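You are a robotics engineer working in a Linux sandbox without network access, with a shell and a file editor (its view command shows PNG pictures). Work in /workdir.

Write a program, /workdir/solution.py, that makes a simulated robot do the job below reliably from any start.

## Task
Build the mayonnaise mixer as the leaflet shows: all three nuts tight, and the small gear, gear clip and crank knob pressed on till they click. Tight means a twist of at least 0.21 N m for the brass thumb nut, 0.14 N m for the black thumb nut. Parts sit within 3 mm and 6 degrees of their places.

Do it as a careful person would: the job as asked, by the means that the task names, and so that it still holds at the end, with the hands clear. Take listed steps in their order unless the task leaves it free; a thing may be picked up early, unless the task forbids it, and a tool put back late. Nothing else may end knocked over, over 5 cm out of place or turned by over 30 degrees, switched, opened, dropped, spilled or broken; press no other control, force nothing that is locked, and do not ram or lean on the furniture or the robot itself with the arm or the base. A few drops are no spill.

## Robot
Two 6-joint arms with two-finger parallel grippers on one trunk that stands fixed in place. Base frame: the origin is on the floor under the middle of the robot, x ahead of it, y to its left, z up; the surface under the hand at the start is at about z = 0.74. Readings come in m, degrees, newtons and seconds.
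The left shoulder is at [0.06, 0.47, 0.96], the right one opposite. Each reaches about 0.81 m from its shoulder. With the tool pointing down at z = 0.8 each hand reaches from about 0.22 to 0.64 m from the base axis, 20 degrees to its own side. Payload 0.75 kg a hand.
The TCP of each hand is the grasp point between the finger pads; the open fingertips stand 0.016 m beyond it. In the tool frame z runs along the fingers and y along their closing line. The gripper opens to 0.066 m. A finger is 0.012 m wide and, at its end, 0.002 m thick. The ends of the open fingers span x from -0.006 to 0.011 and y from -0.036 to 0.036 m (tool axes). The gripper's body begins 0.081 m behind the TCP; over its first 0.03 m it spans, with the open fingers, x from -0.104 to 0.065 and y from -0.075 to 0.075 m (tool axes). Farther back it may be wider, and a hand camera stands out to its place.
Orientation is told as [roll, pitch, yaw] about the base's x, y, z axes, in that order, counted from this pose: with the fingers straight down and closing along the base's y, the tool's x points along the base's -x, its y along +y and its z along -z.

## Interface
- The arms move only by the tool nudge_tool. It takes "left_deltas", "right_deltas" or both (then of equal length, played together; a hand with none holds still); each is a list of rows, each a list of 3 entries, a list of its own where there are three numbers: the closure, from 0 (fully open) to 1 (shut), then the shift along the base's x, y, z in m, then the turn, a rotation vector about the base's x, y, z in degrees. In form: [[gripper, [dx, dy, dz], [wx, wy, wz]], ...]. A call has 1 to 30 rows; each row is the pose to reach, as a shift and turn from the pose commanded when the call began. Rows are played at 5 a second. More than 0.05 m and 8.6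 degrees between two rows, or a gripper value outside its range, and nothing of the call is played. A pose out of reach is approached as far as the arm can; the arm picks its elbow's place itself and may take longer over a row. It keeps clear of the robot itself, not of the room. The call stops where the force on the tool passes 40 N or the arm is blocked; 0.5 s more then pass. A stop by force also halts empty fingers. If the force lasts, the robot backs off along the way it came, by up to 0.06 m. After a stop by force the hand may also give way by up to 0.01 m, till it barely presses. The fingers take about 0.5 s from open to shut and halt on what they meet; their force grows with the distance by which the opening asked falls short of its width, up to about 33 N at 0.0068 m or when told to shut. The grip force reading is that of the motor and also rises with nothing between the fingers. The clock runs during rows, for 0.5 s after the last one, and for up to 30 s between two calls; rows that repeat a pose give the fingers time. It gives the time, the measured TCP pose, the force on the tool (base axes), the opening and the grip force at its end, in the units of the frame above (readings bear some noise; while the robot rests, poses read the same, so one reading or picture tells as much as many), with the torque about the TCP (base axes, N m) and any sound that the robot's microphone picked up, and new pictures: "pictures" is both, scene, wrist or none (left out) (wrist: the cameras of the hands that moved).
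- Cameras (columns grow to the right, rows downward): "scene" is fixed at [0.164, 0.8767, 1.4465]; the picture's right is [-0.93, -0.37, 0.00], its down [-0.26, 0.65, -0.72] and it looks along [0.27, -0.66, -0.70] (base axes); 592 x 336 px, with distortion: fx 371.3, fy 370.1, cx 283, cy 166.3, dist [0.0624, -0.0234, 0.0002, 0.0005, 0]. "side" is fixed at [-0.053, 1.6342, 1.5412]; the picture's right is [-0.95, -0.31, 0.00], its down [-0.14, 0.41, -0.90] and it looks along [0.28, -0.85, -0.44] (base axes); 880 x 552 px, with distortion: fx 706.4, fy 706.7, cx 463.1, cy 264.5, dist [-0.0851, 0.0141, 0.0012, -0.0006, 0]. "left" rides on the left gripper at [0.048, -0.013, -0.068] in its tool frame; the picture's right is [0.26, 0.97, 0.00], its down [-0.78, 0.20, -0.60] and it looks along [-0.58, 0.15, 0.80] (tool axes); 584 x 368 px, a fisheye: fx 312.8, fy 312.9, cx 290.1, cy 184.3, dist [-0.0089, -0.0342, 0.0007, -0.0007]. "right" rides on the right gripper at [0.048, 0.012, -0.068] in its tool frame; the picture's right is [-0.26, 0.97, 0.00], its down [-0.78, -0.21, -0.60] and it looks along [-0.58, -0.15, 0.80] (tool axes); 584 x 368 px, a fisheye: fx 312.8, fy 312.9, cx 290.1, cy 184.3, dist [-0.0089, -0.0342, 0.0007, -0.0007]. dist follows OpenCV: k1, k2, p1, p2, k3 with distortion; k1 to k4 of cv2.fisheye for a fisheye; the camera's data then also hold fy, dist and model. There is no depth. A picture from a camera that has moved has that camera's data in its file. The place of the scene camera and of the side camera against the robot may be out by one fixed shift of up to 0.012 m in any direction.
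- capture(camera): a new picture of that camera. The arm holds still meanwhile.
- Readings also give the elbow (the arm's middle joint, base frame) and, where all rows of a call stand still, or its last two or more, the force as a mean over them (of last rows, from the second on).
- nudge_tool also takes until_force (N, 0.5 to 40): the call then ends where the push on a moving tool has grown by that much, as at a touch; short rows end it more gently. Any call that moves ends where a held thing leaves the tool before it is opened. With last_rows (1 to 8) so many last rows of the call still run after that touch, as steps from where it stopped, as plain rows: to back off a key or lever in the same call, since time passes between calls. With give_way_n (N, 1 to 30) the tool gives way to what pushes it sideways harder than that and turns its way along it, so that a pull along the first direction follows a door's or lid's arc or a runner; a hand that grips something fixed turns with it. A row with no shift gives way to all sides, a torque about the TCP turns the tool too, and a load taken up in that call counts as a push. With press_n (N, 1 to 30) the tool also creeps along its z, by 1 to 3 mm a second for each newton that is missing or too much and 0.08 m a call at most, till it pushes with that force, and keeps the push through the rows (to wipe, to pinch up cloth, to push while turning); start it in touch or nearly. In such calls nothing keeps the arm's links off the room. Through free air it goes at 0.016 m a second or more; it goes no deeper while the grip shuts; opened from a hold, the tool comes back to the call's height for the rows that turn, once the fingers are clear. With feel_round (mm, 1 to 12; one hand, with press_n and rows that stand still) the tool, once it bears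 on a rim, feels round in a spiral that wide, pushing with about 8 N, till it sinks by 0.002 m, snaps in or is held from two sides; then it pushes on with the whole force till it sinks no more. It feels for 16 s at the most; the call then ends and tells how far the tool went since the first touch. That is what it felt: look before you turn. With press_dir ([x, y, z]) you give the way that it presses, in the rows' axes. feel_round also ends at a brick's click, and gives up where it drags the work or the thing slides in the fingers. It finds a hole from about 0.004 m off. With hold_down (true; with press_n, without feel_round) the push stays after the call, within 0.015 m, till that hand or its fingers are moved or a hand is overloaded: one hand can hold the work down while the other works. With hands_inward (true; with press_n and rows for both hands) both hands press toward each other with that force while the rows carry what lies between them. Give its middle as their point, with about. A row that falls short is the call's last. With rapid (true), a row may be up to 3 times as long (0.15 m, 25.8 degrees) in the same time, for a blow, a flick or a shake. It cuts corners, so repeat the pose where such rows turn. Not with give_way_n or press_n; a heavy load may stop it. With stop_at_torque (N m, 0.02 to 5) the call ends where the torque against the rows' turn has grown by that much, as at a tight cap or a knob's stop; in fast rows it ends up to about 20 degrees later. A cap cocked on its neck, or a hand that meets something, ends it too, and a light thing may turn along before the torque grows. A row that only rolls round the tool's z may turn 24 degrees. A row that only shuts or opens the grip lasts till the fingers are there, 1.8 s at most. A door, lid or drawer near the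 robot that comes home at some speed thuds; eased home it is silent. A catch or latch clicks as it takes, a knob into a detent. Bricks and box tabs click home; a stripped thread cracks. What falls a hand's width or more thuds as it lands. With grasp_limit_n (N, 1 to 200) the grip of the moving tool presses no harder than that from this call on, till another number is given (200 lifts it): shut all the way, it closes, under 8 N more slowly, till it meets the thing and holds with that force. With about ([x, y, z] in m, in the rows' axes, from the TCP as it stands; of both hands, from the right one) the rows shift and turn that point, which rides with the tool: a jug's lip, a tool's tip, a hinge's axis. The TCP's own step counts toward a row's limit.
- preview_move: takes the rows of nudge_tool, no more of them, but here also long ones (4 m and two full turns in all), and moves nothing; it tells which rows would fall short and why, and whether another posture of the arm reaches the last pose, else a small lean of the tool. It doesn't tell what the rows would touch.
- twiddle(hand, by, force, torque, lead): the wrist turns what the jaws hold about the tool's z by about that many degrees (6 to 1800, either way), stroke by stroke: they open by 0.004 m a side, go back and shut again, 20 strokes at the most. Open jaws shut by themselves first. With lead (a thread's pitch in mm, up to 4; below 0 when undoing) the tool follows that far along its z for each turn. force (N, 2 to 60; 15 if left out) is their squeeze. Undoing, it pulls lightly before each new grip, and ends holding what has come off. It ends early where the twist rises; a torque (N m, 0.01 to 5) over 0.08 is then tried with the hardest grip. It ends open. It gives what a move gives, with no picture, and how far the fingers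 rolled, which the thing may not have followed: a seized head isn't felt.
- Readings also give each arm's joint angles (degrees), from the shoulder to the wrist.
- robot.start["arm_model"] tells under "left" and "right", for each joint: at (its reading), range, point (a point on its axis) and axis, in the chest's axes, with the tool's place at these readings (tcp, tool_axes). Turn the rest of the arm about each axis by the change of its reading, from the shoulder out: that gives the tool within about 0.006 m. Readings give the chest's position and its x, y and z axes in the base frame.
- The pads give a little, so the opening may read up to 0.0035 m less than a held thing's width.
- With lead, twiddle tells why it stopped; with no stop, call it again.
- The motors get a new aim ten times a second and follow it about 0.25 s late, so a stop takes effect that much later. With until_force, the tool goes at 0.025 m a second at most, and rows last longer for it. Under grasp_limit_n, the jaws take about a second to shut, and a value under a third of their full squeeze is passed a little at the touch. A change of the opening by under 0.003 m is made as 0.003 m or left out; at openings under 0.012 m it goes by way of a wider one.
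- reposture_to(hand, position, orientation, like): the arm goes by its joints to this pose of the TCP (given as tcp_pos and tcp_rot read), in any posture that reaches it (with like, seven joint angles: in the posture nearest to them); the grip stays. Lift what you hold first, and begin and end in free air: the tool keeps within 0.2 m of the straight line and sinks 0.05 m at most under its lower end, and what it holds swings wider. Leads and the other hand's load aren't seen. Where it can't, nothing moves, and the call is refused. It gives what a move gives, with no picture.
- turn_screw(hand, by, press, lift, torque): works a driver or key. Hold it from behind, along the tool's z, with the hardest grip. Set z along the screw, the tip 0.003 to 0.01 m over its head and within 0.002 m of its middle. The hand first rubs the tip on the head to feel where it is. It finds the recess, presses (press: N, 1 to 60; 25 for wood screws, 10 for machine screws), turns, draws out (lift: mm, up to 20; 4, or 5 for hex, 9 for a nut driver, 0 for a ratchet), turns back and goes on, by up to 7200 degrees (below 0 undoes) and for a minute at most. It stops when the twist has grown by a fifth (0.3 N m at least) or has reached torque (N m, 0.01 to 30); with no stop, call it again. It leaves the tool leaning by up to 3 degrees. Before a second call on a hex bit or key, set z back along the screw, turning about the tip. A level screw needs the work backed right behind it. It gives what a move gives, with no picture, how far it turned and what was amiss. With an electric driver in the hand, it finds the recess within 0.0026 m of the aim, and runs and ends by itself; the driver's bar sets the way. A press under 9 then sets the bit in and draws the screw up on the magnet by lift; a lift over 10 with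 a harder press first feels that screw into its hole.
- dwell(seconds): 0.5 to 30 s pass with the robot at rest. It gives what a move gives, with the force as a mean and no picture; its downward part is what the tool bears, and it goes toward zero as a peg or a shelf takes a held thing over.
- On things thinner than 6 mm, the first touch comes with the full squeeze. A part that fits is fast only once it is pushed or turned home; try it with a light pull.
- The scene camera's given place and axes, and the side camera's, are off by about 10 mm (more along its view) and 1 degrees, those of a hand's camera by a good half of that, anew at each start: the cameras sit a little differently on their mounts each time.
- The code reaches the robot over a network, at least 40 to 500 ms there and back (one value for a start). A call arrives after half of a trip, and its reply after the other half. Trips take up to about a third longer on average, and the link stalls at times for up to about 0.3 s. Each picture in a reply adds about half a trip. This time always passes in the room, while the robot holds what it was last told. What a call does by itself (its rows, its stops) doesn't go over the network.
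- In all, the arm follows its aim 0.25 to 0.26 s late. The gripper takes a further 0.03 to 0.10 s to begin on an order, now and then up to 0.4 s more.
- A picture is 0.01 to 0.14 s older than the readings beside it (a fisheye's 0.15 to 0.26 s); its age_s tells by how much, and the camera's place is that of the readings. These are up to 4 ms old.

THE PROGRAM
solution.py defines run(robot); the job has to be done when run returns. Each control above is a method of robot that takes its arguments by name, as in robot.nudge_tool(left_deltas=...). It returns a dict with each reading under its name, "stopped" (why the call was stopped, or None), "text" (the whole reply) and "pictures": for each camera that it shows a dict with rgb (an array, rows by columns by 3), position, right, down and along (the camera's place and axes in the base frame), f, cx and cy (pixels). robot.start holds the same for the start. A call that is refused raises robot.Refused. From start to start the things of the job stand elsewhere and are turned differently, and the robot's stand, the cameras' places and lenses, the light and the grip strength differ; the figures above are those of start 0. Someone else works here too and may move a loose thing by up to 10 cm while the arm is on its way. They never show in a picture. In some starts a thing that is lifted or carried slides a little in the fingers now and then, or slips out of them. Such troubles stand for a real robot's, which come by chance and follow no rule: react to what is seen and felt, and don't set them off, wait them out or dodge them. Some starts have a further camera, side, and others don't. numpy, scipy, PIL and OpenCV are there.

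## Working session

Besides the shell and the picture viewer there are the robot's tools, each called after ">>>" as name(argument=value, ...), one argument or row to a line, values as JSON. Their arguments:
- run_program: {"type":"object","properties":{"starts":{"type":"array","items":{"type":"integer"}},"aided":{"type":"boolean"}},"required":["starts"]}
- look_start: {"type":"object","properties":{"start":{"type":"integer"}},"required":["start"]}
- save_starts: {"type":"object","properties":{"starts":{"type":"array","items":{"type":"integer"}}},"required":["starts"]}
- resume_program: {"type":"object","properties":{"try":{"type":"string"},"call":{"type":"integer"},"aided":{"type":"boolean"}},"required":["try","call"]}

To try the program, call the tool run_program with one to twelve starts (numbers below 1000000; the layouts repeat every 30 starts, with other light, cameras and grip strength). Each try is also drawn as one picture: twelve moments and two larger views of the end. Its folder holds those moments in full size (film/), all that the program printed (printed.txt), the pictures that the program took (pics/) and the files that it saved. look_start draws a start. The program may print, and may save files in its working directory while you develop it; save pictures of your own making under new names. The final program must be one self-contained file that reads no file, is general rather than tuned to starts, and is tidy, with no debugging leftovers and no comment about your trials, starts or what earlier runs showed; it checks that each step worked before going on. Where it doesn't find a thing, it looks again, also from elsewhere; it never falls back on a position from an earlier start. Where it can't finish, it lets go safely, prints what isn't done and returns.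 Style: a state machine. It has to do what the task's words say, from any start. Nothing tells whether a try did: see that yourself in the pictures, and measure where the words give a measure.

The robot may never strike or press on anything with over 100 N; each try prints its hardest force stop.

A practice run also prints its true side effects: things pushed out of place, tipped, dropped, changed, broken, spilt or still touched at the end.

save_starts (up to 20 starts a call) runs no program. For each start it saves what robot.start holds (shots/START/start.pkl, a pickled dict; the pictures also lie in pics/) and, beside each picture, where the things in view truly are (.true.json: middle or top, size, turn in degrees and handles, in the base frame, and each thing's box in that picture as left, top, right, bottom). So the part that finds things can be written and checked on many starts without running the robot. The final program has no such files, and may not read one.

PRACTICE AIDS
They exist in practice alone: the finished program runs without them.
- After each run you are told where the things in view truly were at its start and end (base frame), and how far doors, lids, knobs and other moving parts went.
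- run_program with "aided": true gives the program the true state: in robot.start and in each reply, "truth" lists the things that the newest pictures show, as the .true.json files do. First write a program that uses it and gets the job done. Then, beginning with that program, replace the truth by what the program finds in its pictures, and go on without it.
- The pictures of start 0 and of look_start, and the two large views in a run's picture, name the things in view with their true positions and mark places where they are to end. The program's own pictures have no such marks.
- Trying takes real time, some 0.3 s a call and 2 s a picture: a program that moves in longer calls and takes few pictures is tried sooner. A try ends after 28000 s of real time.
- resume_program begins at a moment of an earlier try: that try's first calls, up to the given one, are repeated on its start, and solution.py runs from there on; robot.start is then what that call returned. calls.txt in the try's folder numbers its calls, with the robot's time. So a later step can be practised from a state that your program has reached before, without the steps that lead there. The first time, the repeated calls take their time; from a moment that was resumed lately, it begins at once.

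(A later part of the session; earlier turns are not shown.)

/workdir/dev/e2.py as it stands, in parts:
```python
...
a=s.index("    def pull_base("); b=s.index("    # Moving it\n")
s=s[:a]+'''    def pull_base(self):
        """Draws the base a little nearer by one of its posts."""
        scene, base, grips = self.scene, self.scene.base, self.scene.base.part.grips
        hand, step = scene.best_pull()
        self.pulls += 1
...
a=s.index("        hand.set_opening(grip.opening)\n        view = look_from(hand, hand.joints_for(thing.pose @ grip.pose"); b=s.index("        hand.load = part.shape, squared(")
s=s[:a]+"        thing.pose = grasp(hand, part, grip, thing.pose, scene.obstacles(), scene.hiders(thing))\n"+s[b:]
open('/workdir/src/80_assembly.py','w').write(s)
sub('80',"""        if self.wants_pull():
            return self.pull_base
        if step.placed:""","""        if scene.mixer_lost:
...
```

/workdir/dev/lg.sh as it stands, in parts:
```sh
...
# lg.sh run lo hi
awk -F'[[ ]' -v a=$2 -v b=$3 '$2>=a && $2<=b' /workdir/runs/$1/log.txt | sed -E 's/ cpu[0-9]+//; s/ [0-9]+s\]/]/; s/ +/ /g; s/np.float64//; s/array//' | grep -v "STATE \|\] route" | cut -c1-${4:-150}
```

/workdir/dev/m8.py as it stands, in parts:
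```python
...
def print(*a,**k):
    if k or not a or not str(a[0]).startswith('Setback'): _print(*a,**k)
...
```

```bash
cd /workdir; for s in 8 38 68 98 128 158; do echo "== $s"; grep -E "start|PLAN|lift|FREE|end" runs/028_start$s/log.txt | sed -E 's/^\[[^]]*\] //; s/ +/ /g' | cut -c1-190 | head -15; done
python3 - <<'E'
import cv2,numpy as np
ims=[]
for n in (94,95,99,102,103,104,105,106,110,330,331,336):
    im=cv2.imread(f'runs/039_start218/pics/{n:03d}_left.png'); im=(255*(im/255.)**0.7).astype(np.uint8)[::-1,::-1]
    im=cv2.resize(im[130:368,172:412],None,fx=1.4,fy=1.4,interpolation=cv2.INTER_CUBIC); cv2.putText(im,str(n),(3,14),0,0.5,(0,255,255),1); ims.append(im)
cv2.imwrite('v/a.png',np.vstack([np.hstack(ims[i:i+4]) for i in (0,4,8)]))
E
```

```text
== 8
start -17.58 -20 tcp [0. 0. 0. 0. 0. 0.] F [1.2, 1.0, 5.3] op 12.6 beater [-114. 190. 58.] 1 -122.0 deck [ 39. -250.] -90.0 None
PLAN 0
lift tcp [ 0.96 8.22 0.02 -0.07 -0.24 -0.51] F [1.5, -1.7, -0.7] op 12.6 beater [-113. 197. 57.] 3 -131.0 deck [ 39. -250.] -90.0 stopped in row 3 (left hand): 
PLAN 1
lift tcp [-2.78 4.75 0.13 -0.62 -0.35 19.27] F [-2.0, 1.6, 1.6] op 12.6 beater [-116. 192. 57.] 4 -120.0 deck [ 39. -249.] -90.0 stopped in row 3 (left hand): 
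PLAN 2
lift tcp [-2.42 -2.88 0.77 -1.54 -1.13 20.38] F [0.5, -1.4, -2.7] op 12.6 beater [-115. 185. 58.] 3 -109.0 deck [ 39. -249.] -90.0 stopped in row 3 (left hand): 
PLAN 3
lift tcp [-6.77 -1.84 1.3 -0.86 0.25 19.5 ] F [0.5, 0.6, 0.5] op 12.6 beater [-120. 186. 58.] 4 -111.0 deck [ 37. -249.] -89.0 stopped in row 3 (left hand): 
PLAN 4
lift tcp [ -7.55 4.37 0.49 -13.32 0.92 18.32] F [0.8, 0.1, 0.6] op 12.6 beater [-120. 189. 58.] 5 -115.0 deck [ 37. -249.] -89.0 stopped in row 3 (left hand): 
PLAN 5
lift tcp [ -7.4 4.93 0.61 -12.58 1.27 18.49] F [1.0, 0.5, 1.5] op 12.6 beater [-120. 190. 58.] 5 -116.0 deck [ 37. -249.] -89.0 stopped in row 2 (left hand): 
end tcp [ -7.39 4.84 0.52 -12.63 1.26 18.52] F [0.9, -0.8, 1.7] op 12.6 beater [-120. 190. 58.] 5 -116.0 deck [ 37. -249.] -89.0 None
end tcp [ -7.39 4.84 0.52 -12.63 1.26 18.52] F [0.9, -0.8, 1.7] op 12.6 beater [-120. 190. 58.] 5 -116.0 deck [ 37. -249.] -89.0 None
== 38
start -17.33 -20 tcp [0. 0. 0. 0. 0. 0.] F [-1.0, 0.3, 3.7] op 12.5 beater [-114. 190. 57.] 1 -122.0 deck [ 40. -250.] -90.0 None
PLAN 1
lift tcp [-0.43 -4.72 0.81 0.27 0.23 19.25] F [0.5, 0.3, 1.3] op 12.5 beater [-114. 185. 58.] 2 -111.0 deck [ 39. -250.] -90.0 stopped in row 3 (left hand): 
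PLAN 2
lift tcp [ 0.61 -9.27 1.41 -1.25 -0.61 19.29] F [-2.0, 0.7, 0.1] op 12.5 beater [-113. 180. 58.] 2 -104.0 deck [ 39. -250.] -90.0 stopped in row 3 (left hand): 
PLAN 3
lift tcp [-1.68 -7.98 1.75 -0.97 -0.15 17.88] F [-1.0, 0.1, 1.2] op 12.5 beater [-116. 182. 58.] 2 -107.0 deck [ 39. -249.] -90.0 stopped in row 2 (left hand): 
PLAN 4
lift tcp [ -2.5 0.83 1.42 -12.92 1.21 17.78] F [0.9, 0.2, -0.3] op 12.5 beater [-116. 187. 58.] 3 -113.0 deck [ 39. -249.] -90.0 stopped in row 3 (left hand): 
PLAN 5
lift tcp [ -2.6 1.41 1.66 -12.32 1.36 17.72] F [1.0, -0.3, -0.8] op 12.9 beater [-116. 188. 58.] 3 -115.0 deck [ 39. -249.] -90.0 stopped in row 3 (left hand): 
PLAN 0
lift tcp [ -2.66 9.7 1.09 -12.38 1.86 18.14] F [0.7, 2.1, 1.8] op 12.5 beater [-117. 195. 57.] 4 -124.0 deck [ 39. -249.] -90.0 stopped in row 3 (left hand): 
end tcp [ -2.62 9.6 1.1 -12.47 1.89 18.18] F [0.4, 0.0, 0.7] op 12.5 beater [-117. 194. 57.] 4 -124.0 deck [ 39. -249.] -90.0 None
end tcp [ -2.62 9.6 1.1 -12.47 1.89 18.18] F [0.4, 0.0, 0.7] op 12.5 beater [-117. 194. 57.] 4 -124.0 deck [ 39. -249.] -90.0 None
== 68
start -17.36 -20 tcp [0. 0. 0. 0. 0. 0.] F [0.2, 0.8, 6.0] op 12.6 beater [-114. 190. 57.] 1 -122.0 deck [ 39. -250.] -90.0 None
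PLAN 2
lift tcp [ 0.1 -2.73 0.3 -0.29 -0.11 0.57] F [-0.2, 0.9, -1.0] op 12.6 beater [-114. 188. 58.] 2 -119.0 deck [ 39. -250.] -90.0 stopped in row 3 (left hand): 
PLAN 3
lift tcp [-2.16 -1.61 0.92 -0.1 0.85 0.92] F [-2.5, 0.0, 0.9] op 12.6 beater [-117. 189. 58.] 2 -121.0 deck [ 38. -249.] -90.0 stopped in row 3 (left hand): 
PLAN 4
lift tcp [ -3.2 5.14 -0.03 -12.77 0.16 0.84] F [0.3, -1.0, -0.8] op 12.9 beater [-117. 192. 57.] 2 -123.0 deck [ 38. -249.] -90.0 stopped in row 3 (left hand): 
PLAN 5
lift tcp [ -3.28 5.64 0.05 -12.44 0.47 1.38] F [-1.4, -0.9, -2.1] op 12.9 beater [-117. 193. 57.] 2 -124.0 deck [ 38. -249.] -90.0 stopped in row 3 (left hand): 
PLAN 0
lift tcp [ -2.22 13.49 -0.62 -11.98 1.04 1.72] F [0.6, -1.4, -0.9] op 12.6 beater [-116. 199. 57.] 5 -132.0 deck [ 38. -249.] -90.0 stopped in row 3 (left hand): 
PLAN 1
lift tcp [ -5.9 11.86 -0.28 -12.27 -0.32 22.55] F [-2.4, 0.8, 3.2] op 12.9 beater [-119. 197. 57.] 6 -125.0 deck [ 38. -249.] -90.0 stopped in row 3 (left hand): 
end tcp [ -5.96 11.67 -0.27 -12.37 -0.29 22.68] F [-1.0, 1.8, 3.2] op 12.6 beater [-119. 196. 57.] 6 -125.0 deck [ 38. -249.] -90.0 None
end tcp [ -5.96 11.67 -0.27 -12.37 -0.29 22.68] F [-1.0, 1.8, 3.2] op 12.6 beater [-119. 196. 57.] 6 -125.0 deck [ 38. -249.] -90.0 None
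== 98
start -17.48 -20 tcp [0. 0. 0. 0. 0. 0.] F [2.3, -0.2, 2.1] op 12.7 beater [-114. 190. 57.] 1 -122.0 deck [ 39. -250.] -90.0 None
PLAN 3
lift tcp [-2.09 1.11 0.21 0.28 0.28 -0.56] F [1.4, 0.1, -0.3] op 12.7 beater [-116. 191. 57.] 1 -124.0 deck [ 39. -250.] -90.0 stopped in row 1 (left hand): 
PLAN 4
lift tcp [ -2.03 8.38 -0.5 -11.16 0.48 -0.09] F [2.1, -0.9, 0.4] op 12.7 beater [-116. 196. 57.] 3 -128.0 deck [ 39. -249.] -90.0 stopped in row 3 (left hand): 
PLAN 5
lift tcp [ -2.12 8.85 -0.43 -10.85 0.75 0.11] F [2.4, -0.7, -0.8] op 12.7 beater [-116. 196. 57.] 3 -128.0 deck [ 38. -249.] -90.0 stopped in row 3 (left hand): 
PLAN 0
lift tcp [ 2.45 24.88 -1.89 -10.39 1.14 1.08] F [0.6, -0.4, -0.3] op 12.7 beater [-112. 210. 56.] 6 -149.0 deck [ 38. -249.] -90.0 stopped in row 2 (left hand): 
PLAN 1
lift tcp [ -6.25 22.98 -0.98 -10.54 0.24 21.7 ] F [-4.3, 2.5, 5.0] op 12.7 beater [-119. 206. 56.] 6 -140.0 deck [ 37. -248.] -89.0 stopped in row 3 (left hand): 
PLAN 2
lift tcp [-2.49 14.96 0.88 -9.32 0.85 24.35] F [0.1, 0.7, 1.0] op 12.7 beater [-115. 200. 57.] 5 -127.0 deck [ 38. -247.] -90.0 stopped in row 3 (left hand): 
end tcp [-2.55 14.75 0.8 -9.41 0.9 24.46] F [-0.5, 0.1, 2.0] op 12.7 beater [-115. 199. 57.] 5 -127.0 deck [ 38. -247.] -90.0 None
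end tcp [-2.55 14.75 0.8 -9.41 0.9 24.46] F [-0.5, 0.1, 2.0] op 12.7 beater [-115. 199. 57.] 5 -127.0 deck [ 38. -247.] -90.0 None
== 128
start -17.25 -20 tcp [0. 0. 0. 0. 0. 0.] F [1.5, 1.3, 5.3] op 12.5 beater [-114. 190. 57.] 1 -122.0 deck [ 39. -250.] -90.0 None
PLAN 4
lift tcp [ 0.24 7.21 -0.54 -11.66 0.36 -0.96] F [2.1, 0.6, -1.4] op 13.0 beater [-114. 195. 57.] 2 -127.0 deck [ 39. -250.] -90.0 stopped in row 2 (left hand): 
PLAN 5
lift tcp [ 0.33 7.9 -0.35 -11.34 0.64 -0.65] F [2.1, -2.2, -1.4] op 12.7 beater [-114. 195. 57.] 2 -128.0 deck [ 39. -250.] -90.0 stopped in row 3 (left hand): 
PLAN 0
lift tcp [ 4.76 24.54 -2.16 -10.6 1.31 1.13] F [1.4, -0.8, 0.5] op 12.5 beater [-110. 209. 56.] 5 -149.0 deck [ 39. -250.] -90.0 stopped in row 2 (left hand): 
PLAN 1
lift tcp [ -2.63 20.88 3.04 -10.72 0.4 21.47] F [-3.2, 2.2, 9.7] op 12.5 beater [-116. 204. 56.] 6 -137.0 deck [ 38. -249.] -90.0 stopped in row 4 (left hand): 
PLAN 2
lift tcp [ -3.69 14.35 4.61 -10.49 1.38 23.82] F [-0.1, 0.9, 1.7] op 12.5 beater [-117. 198. 57.] 6 -128.0 deck [ 38. -249.] -90.0 stopped in row 3 (left hand): 
PLAN 3
lift tcp [ -5.7 13.46 4.76 -11.03 1.98 24.39] F [0.4, 2.0, 2.9] op 12.5 beater [-119. 197. 57.] 5 -127.0 deck [ 38. -249.] -90.0 stopped in row 2 (left hand): 
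end tcp [ -5.65 12.37 4.92 -11.47 1.95 24.33] F [-2.7, 2.0, 3.1] op 12.5 beater [-119. 196. 57.] 5 -126.0 deck [ 38. -249.] -90.0 None
end tcp [ -5.65 12.37 4.92 -11.47 1.95 24.33] F [-2.7, 2.0, 3.1] op 12.5 beater [-119. 196. 57.] 5 -125.0 deck [ 38. -249.] -90.0 None
== 158
start -17.28 -20 tcp [0. 0. 0. 0. 0. 0.] F [1.7, -0.1, 4.6] op 12.6 beater [-114. 190. 57.] 1 -122.0 deck [ 39. -250.] -90.0 None
PLAN 5
lift tcp [ 0.41 0.63 0.32 0.28 -0.2 -0.15] F [0.3, 0.9, 0.2] op 12.6 beater [-114. 191. 58.] 1 -123.0 deck [ 39. -250.] -90.0 stopped in row 2 (left hand): 
PLAN 0
lift tcp [ 2.02 11.82 -0.16 0.98 0.7 0.03] F [0.5, 0.0, 0.2] op 12.9 beater [-113. 200. 57.] 2 -137.0 deck [ 39. -250.] -90.0 stopped in row 2 (left hand): 
PLAN 1
lift tcp [-1.54 10.26 0.1 1.34 0.76 20.33] F [-0.1, 0.0, 1.1] op 12.6 beater [-115. 197. 57.] 3 -130.0 deck [ 39. -249.] -90.0 stopped in row 3 (left hand): 
PLAN 2
lift tcp [-1.85 6.99 0.43 -0.23 0.63 21.04] F [1.5, -0.2, 0.2] op 12.6 beater [-115. 194. 58.] 2 -127.0 deck [ 39. -249.] -90.0 stopped in row 3 (left hand): 
PLAN 3
lift tcp [-2.5 6.9 0.71 -0.42 1.1 21.53] F [1.5, -0.3, 0.4] op 12.6 beater [-116. 194. 58.] 2 -127.0 deck [ 39. -249.] -90.0 stopped in row 2 (left hand): 
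PLAN 4
lift tcp [ -1.79 14.33 -0.25 -12.33 2.92 20.78] F [2.2, -1.5, 0.1] op 12.6 beater [-116. 199. 57.] 3 -133.0 deck [ 39. -249.] -90.0 stopped in row 2 (left hand): 
end tcp [ -1.76 14.32 -0.33 -12.4 2.95 20.88] F [1.0, 0.1, 1.1] op 12.6 beater [-116. 199. 57.] 3 -133.0 deck [ 39. -249.] -90.0 None
end tcp [ -1.76 14.32 -0.33 -12.4 2.95 20.88] F [1.0, 0.1, 1.1] op 12.6 beater [-116. 199. 57.] 3 -133.0 deck [ 39. -249.] -90.0 None
```

View /workdir/v/a.png

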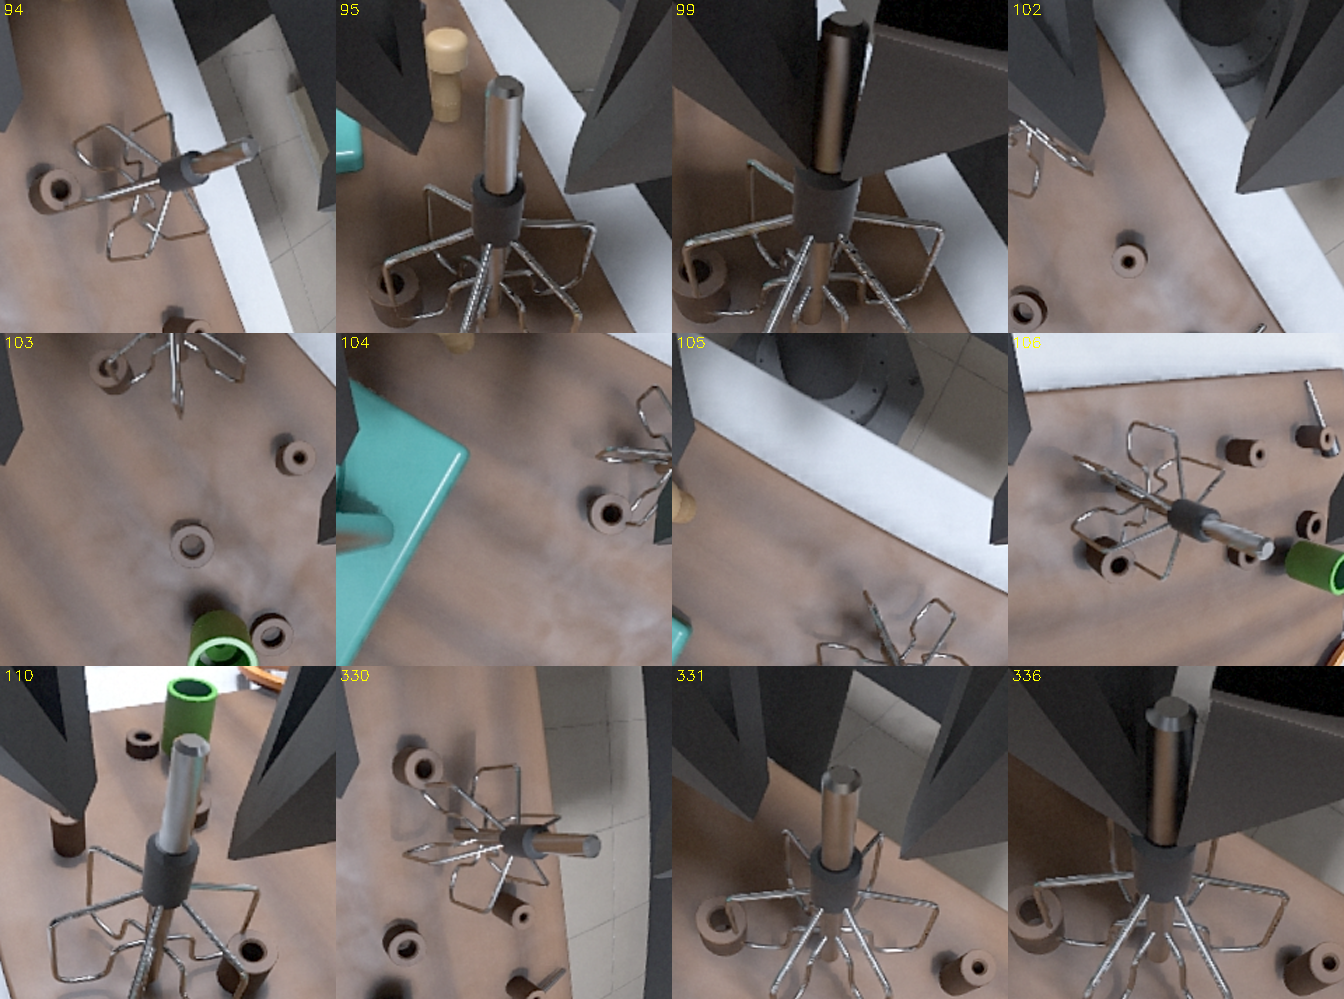

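```bash
cd /workdir; cat > dev/ends039.py <<'E'
import numpy as np
# true end middles (mm) from the reply: jar beater collar deck(+turn) middle large(+turn) oil needle lemon needle brass brass small clip black knob
D={
213:"466,-56 467,-56 465,-56 503,-57,-93 501,-57 561,-60,-111 442,-30 441,-78 439,-78 443,-29 449,-141 456,29 468,-56 501,-57 562,-60 588,-71",
214:"512,-54 513,-54 511,-53 547,-56,-93 546,-57 606,-60,-95 487,-30 485,-76 484,-77 487,-28 503,31 493,-139 513,-54 546,-56 607,-60 635,-63",
215:"462,-103 462,-103 461,-102 497,-103,-89 495,-102 556,-103,-103 434,-80 435,-129 434,-128 434,-79 447,-18 448,-188 462,-103 496,-103 556,-102 584,-109",
216:"467,-92 467,-92 465,-93 501,-93,-93 499,-93 560,-96,-97 440,-67 439,-68 438,-113 436,-112 456,-5 447,-175 467,-92 500,-93 560,-96 589,-99",
217:"502,33 502,33 503,32 536,35,-88 534,36 595,38,-89 472,57 474,8 475,9 472,59 482,117 490,-53 502,33 535,35 595,38 624,39",
219:"463,-152 463,-152 463,-152 498,-153,-89 497,-152 557,-152,-92 435,-129 435,-176 436,-177 434,-130 449,-238 449,-68 463,-152 497,-153 558,-152 586,-153",
220:"463,-101 464,-102 462,-100 499,-103,-90 497,-103 557,-103,-97 436,-79 435,-80 437,-126 437,-125 449,-187 449,-17 464,-102 497,-103 558,-103 586,-107",
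221:"464,-7 464,-8 463,-7 499,-11,-94 497,-11 558,-16,-104 438,17 436,-31 435,-32 439,18 444,-92 456,77 465,-8 498,-11 558,-16 586,-22",
222:"516,-52 516,-52 515,-52 551,-54,-92 550,-55 611,-57,-96 490,-29 487,-75 489,-75 489,-27 506,33 498,-137 516,-52 550,-54 611,-56 639,-60",
223:"516,-54 516,-53 514,-54 551,-54,-91 550,-53 610,-55,-100 489,-28 486,-76 488,-76 489,-29 504,32 499,-138 516,-53 550,-54 610,-55 639,-60",
224:"466,3 466,3 465,2 502,5,-86 500,4 561,9,36 437,25 436,23 441,-23 440,-22 447,87 457,-83 466,3 500,5 561,9 544,32"}
def R(a): a=np.radians(a); return np.array([[np.cos(a),-np.sin(a)],[np.sin(a),np.cos(a)]])
n=np.linalg.norm
for s,t in D.items():
    v=[np.array([float(x) for x in w.split(',')]) for w in t.split()]
    jar,be,col,deck,mid,lg,oil,n1,lem,n2,b1,b2,sm,clip,blk,knob=v
    if b1[1]<b2[1]: b1,b2=b2,b1
    if n1[1]<n2[1]: n1,n2=n2,n1
    d=b1-b2; hb=np.degrees(np.arctan2(-d[0],d[1])); B=(b1+b2)/2+R(hb)@[15,0]; hd=deck[2]+90; O=deck[:2]-R(hd)@[34.55,0]
    dk=lambda p:O+R(hd)@p; bs=lambda p:B+R(hb)@p
    host=dict(jar=n(jar-B),beater=n(be-jar),collar=n(col-jar),deck=n(O-B),small=n(sm-be),mid=n(mid-dk([33.1,0])),clip=n(clip-dk([33.1,0])),large=n(lg[:2]-dk([93.8,0])),black=n(blk-dk([93.8,0])),knob=n(knob-lg[:2]-R(lg[2]+90)@[29.1,0]),oil=n(oil-dk([-28,24])),lemon=n(lem-dk([-28,-24])),n1=n(n1-oil),n2=n(n2-lem))
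    root=dict(collar=n(col-B),large=n(lg[:2]-bs([93.8,0])),oil=n(oil-bs([-28,24])),lemon=n(lem-bs([-28,-24])),n1=n(n1-bs([-28,24])),n2=n(n2-bs([-28,-24])))
    top=lambda h:' '.join(f'{k} {x:.1f}' for k,x in sorted(h.items(),key=lambda i:-i[1])[:3])
    print(s,'| on its host:',top(host),'| from the base:',top(root))
E
python3 dev/ends039.py
python3 - <<'E'
import cv2,numpy as np,glob
ims=[]
for s in (213,214,215,216,217,219,220,221,222,223,224):
    fs=sorted(glob.glob(f'runs/039_start{s}/pics/*.png'),key=lambda f:int(f.split('/')[-1].split('_')[0]))
    im=cv2.imread(fs[-1]); im=(255*(im/255.)**0.8).astype(np.uint8)[::-1,::-1]
    im=im[48:368,132:452].copy(); cv2.putText(im,str(s),(3,14),0,0.5,(0,255,255),1); ims.append(im)
ims.append(ims[0]*0)
cv2.imwrite('v/a.png',np.vstack([np.hstack(ims[i:i+4]) for i in (0,4,8)]))
E
```

```text
213 | on its host: n2 2.0 deck 1.7 jar 1.6 | from the base: n1 3.5 n2 2.9 collar 2.6
214 | on its host: n1 2.0 oil 1.7 collar 1.4 | from the base: collar 2.7 n2 1.8 n1 1.4
215 | on its host: collar 1.4 n2 1.4 mid 1.2 | from the base: n2 2.0 collar 1.8 lemon 1.1
216 | on its host: collar 2.2 n2 2.2 n1 1.4 | from the base: n1 2.8 collar 2.7 n2 1.8
217 | on its host: n1 2.0 collar 1.4 n2 1.4 | from the base: n1 3.6 collar 2.1 lemon 1.8
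219 | on its host: jar 1.4 n1 1.4 n2 1.4 | from the base: n1 2.2 collar 1.4 n2 1.4
220 | on its host: jar 1.4 beater 1.4 collar 1.4 | from the base: collar 2.8 n1 2.2 n2 1.4
221 | on its host: jar 1.8 lemon 1.4 n1 1.4 | from the base: collar 2.5 lemon 1.5 large 1.0
222 | on its host: n1 2.2 n2 2.0 lemon 1.6 | from the base: collar 2.1 oil 1.6 n1 1.2
223 | on its host: collar 2.0 n2 2.0 mid 1.1 | from the base: collar 2.6 n2 1.9 large 1.2
224 | on its host: n1 2.2 collar 1.4 n2 1.4 | from the base: n1 2.7 collar 2.2 n2 0.8
```

View /workdir/v/a.png

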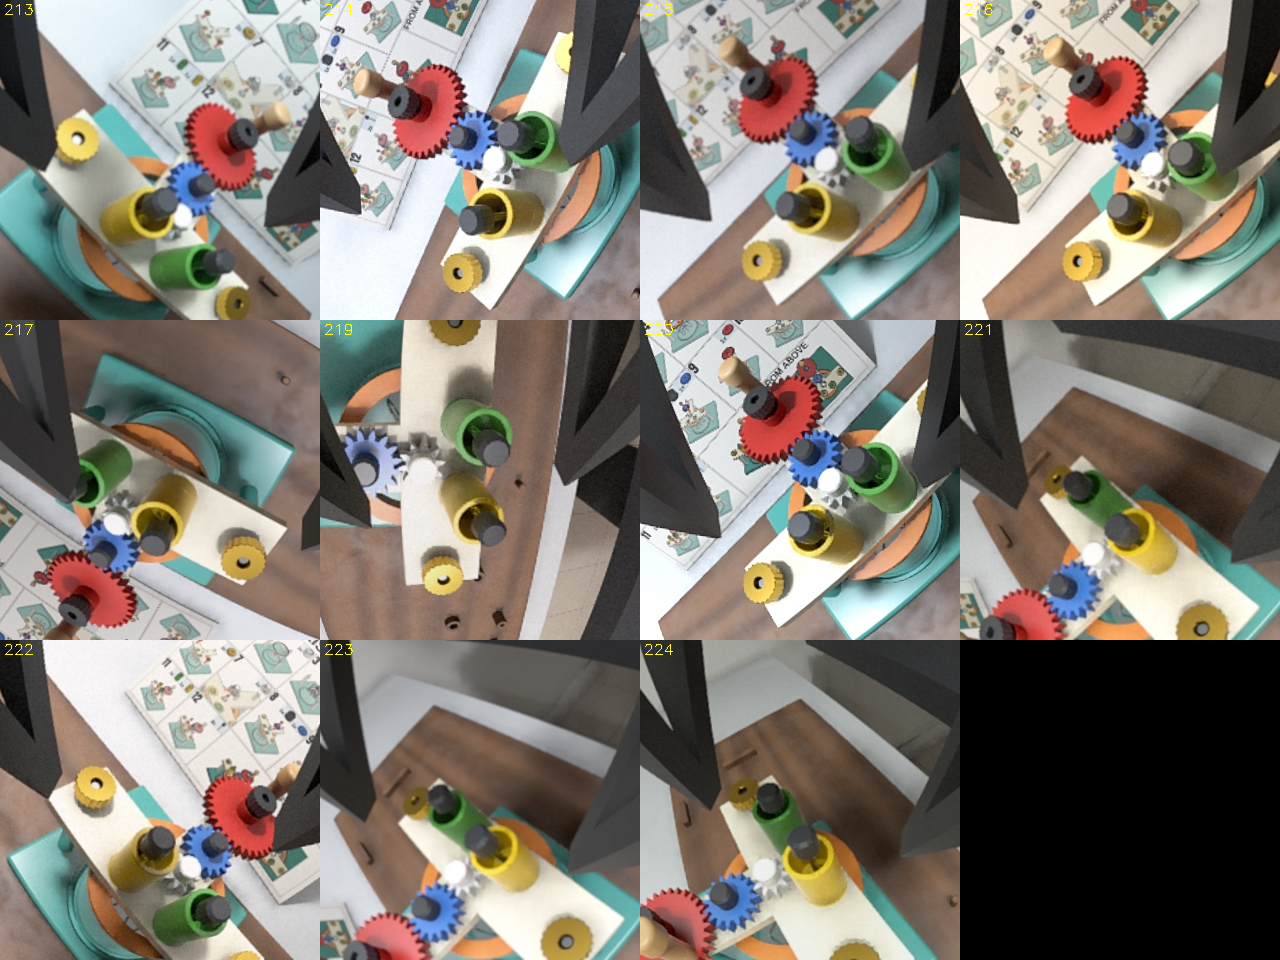

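```bash
cd /workdir; export OMP_NUM_THREADS=1; cat runs/039_start217/printed.txt; grep -v "nudge_tool$\|capture$" runs/039_start217/calls.txt | head; head -14 solution.py; grep -nE "open\(|pickle|imwrite|truth|note\(|layout|trial|TODO|debug" solution.py; grep -n "print(" solution.py; python3 dev/lint.py
python3 - <<'E'
import cv2,numpy as np,glob
fs=sorted(glob.glob('runs/039_start217/pics/*_right.png'),key=lambda f:int(f.split('/')[-1].split('_')[0]))
fs=[f for f in fs if int(f.split('/')[-1].split('_')[0])>70]; print(len(fs))
ims=[]
for f in fs:
    im=cv2.imread(f)[::-1,::-1][60:300,192:432]; im=cv2.resize((255*(im/255.)**0.8).astype(np.uint8),(124,124),interpolation=cv2.INTER_AREA); cv2.putText(im,f.split('/')[-1].split('_')[0],(2,11),0,0.38,(0,255,255),1); ims.append(im)
ims+=[ims[0]*0]*(-len(ims)%12)
cv2.imwrite('v/a.png',np.vstack([np.hstack(ims[i:i+12]) for i in range(0,len(ims),12)]))
E
```

```text
Setback: the jar is not where it was.
Setback: the right hand did not get through (stopped in row 6 (right hand): the held thing left the tool; the commanded pose is now the measured one).
The mixer is built.
from copy import copy
from dataclasses import dataclass
from itertools import product

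import cv2
import numpy as np
from scipy.spatial import ConvexHull, KDTree
from scipy.spatial.transform import Rotation

# ----------------------------------------------------------------------------
# Geometry. Lengths are in millimetres and angles in degrees; a pose is a 4 x 4 matrix. Places are told in the
# tray's frame: its origin is on the tray where the jar's axis is at first, x points to the crank and z up.
# ----------------------------------------------------------------------------
X, Y, Z = np.eye(3)
2027:                print(f'Setback: {trouble}.')
2491:    print('Not done: ' + ', '.join(left) + '.' if left else 'The mixer is built.')
unread attrs set()
long []
[]
52
```

View /workdir/v/a.png

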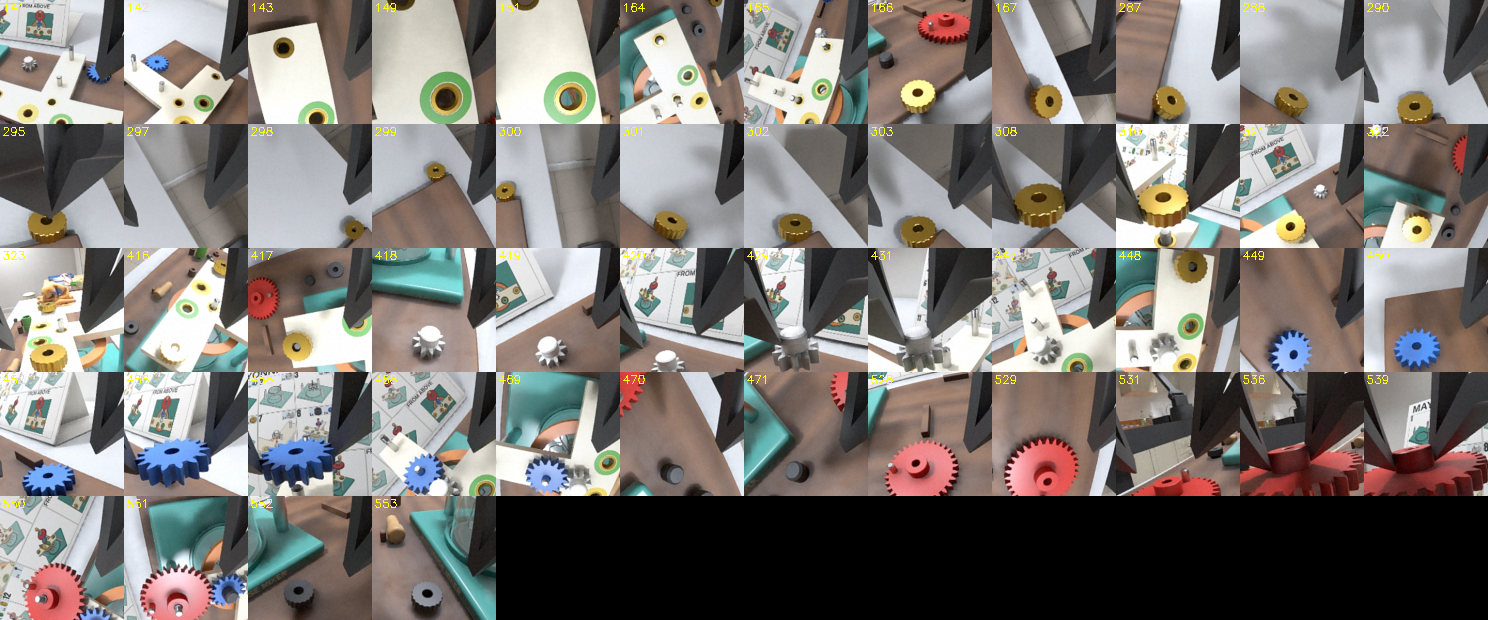

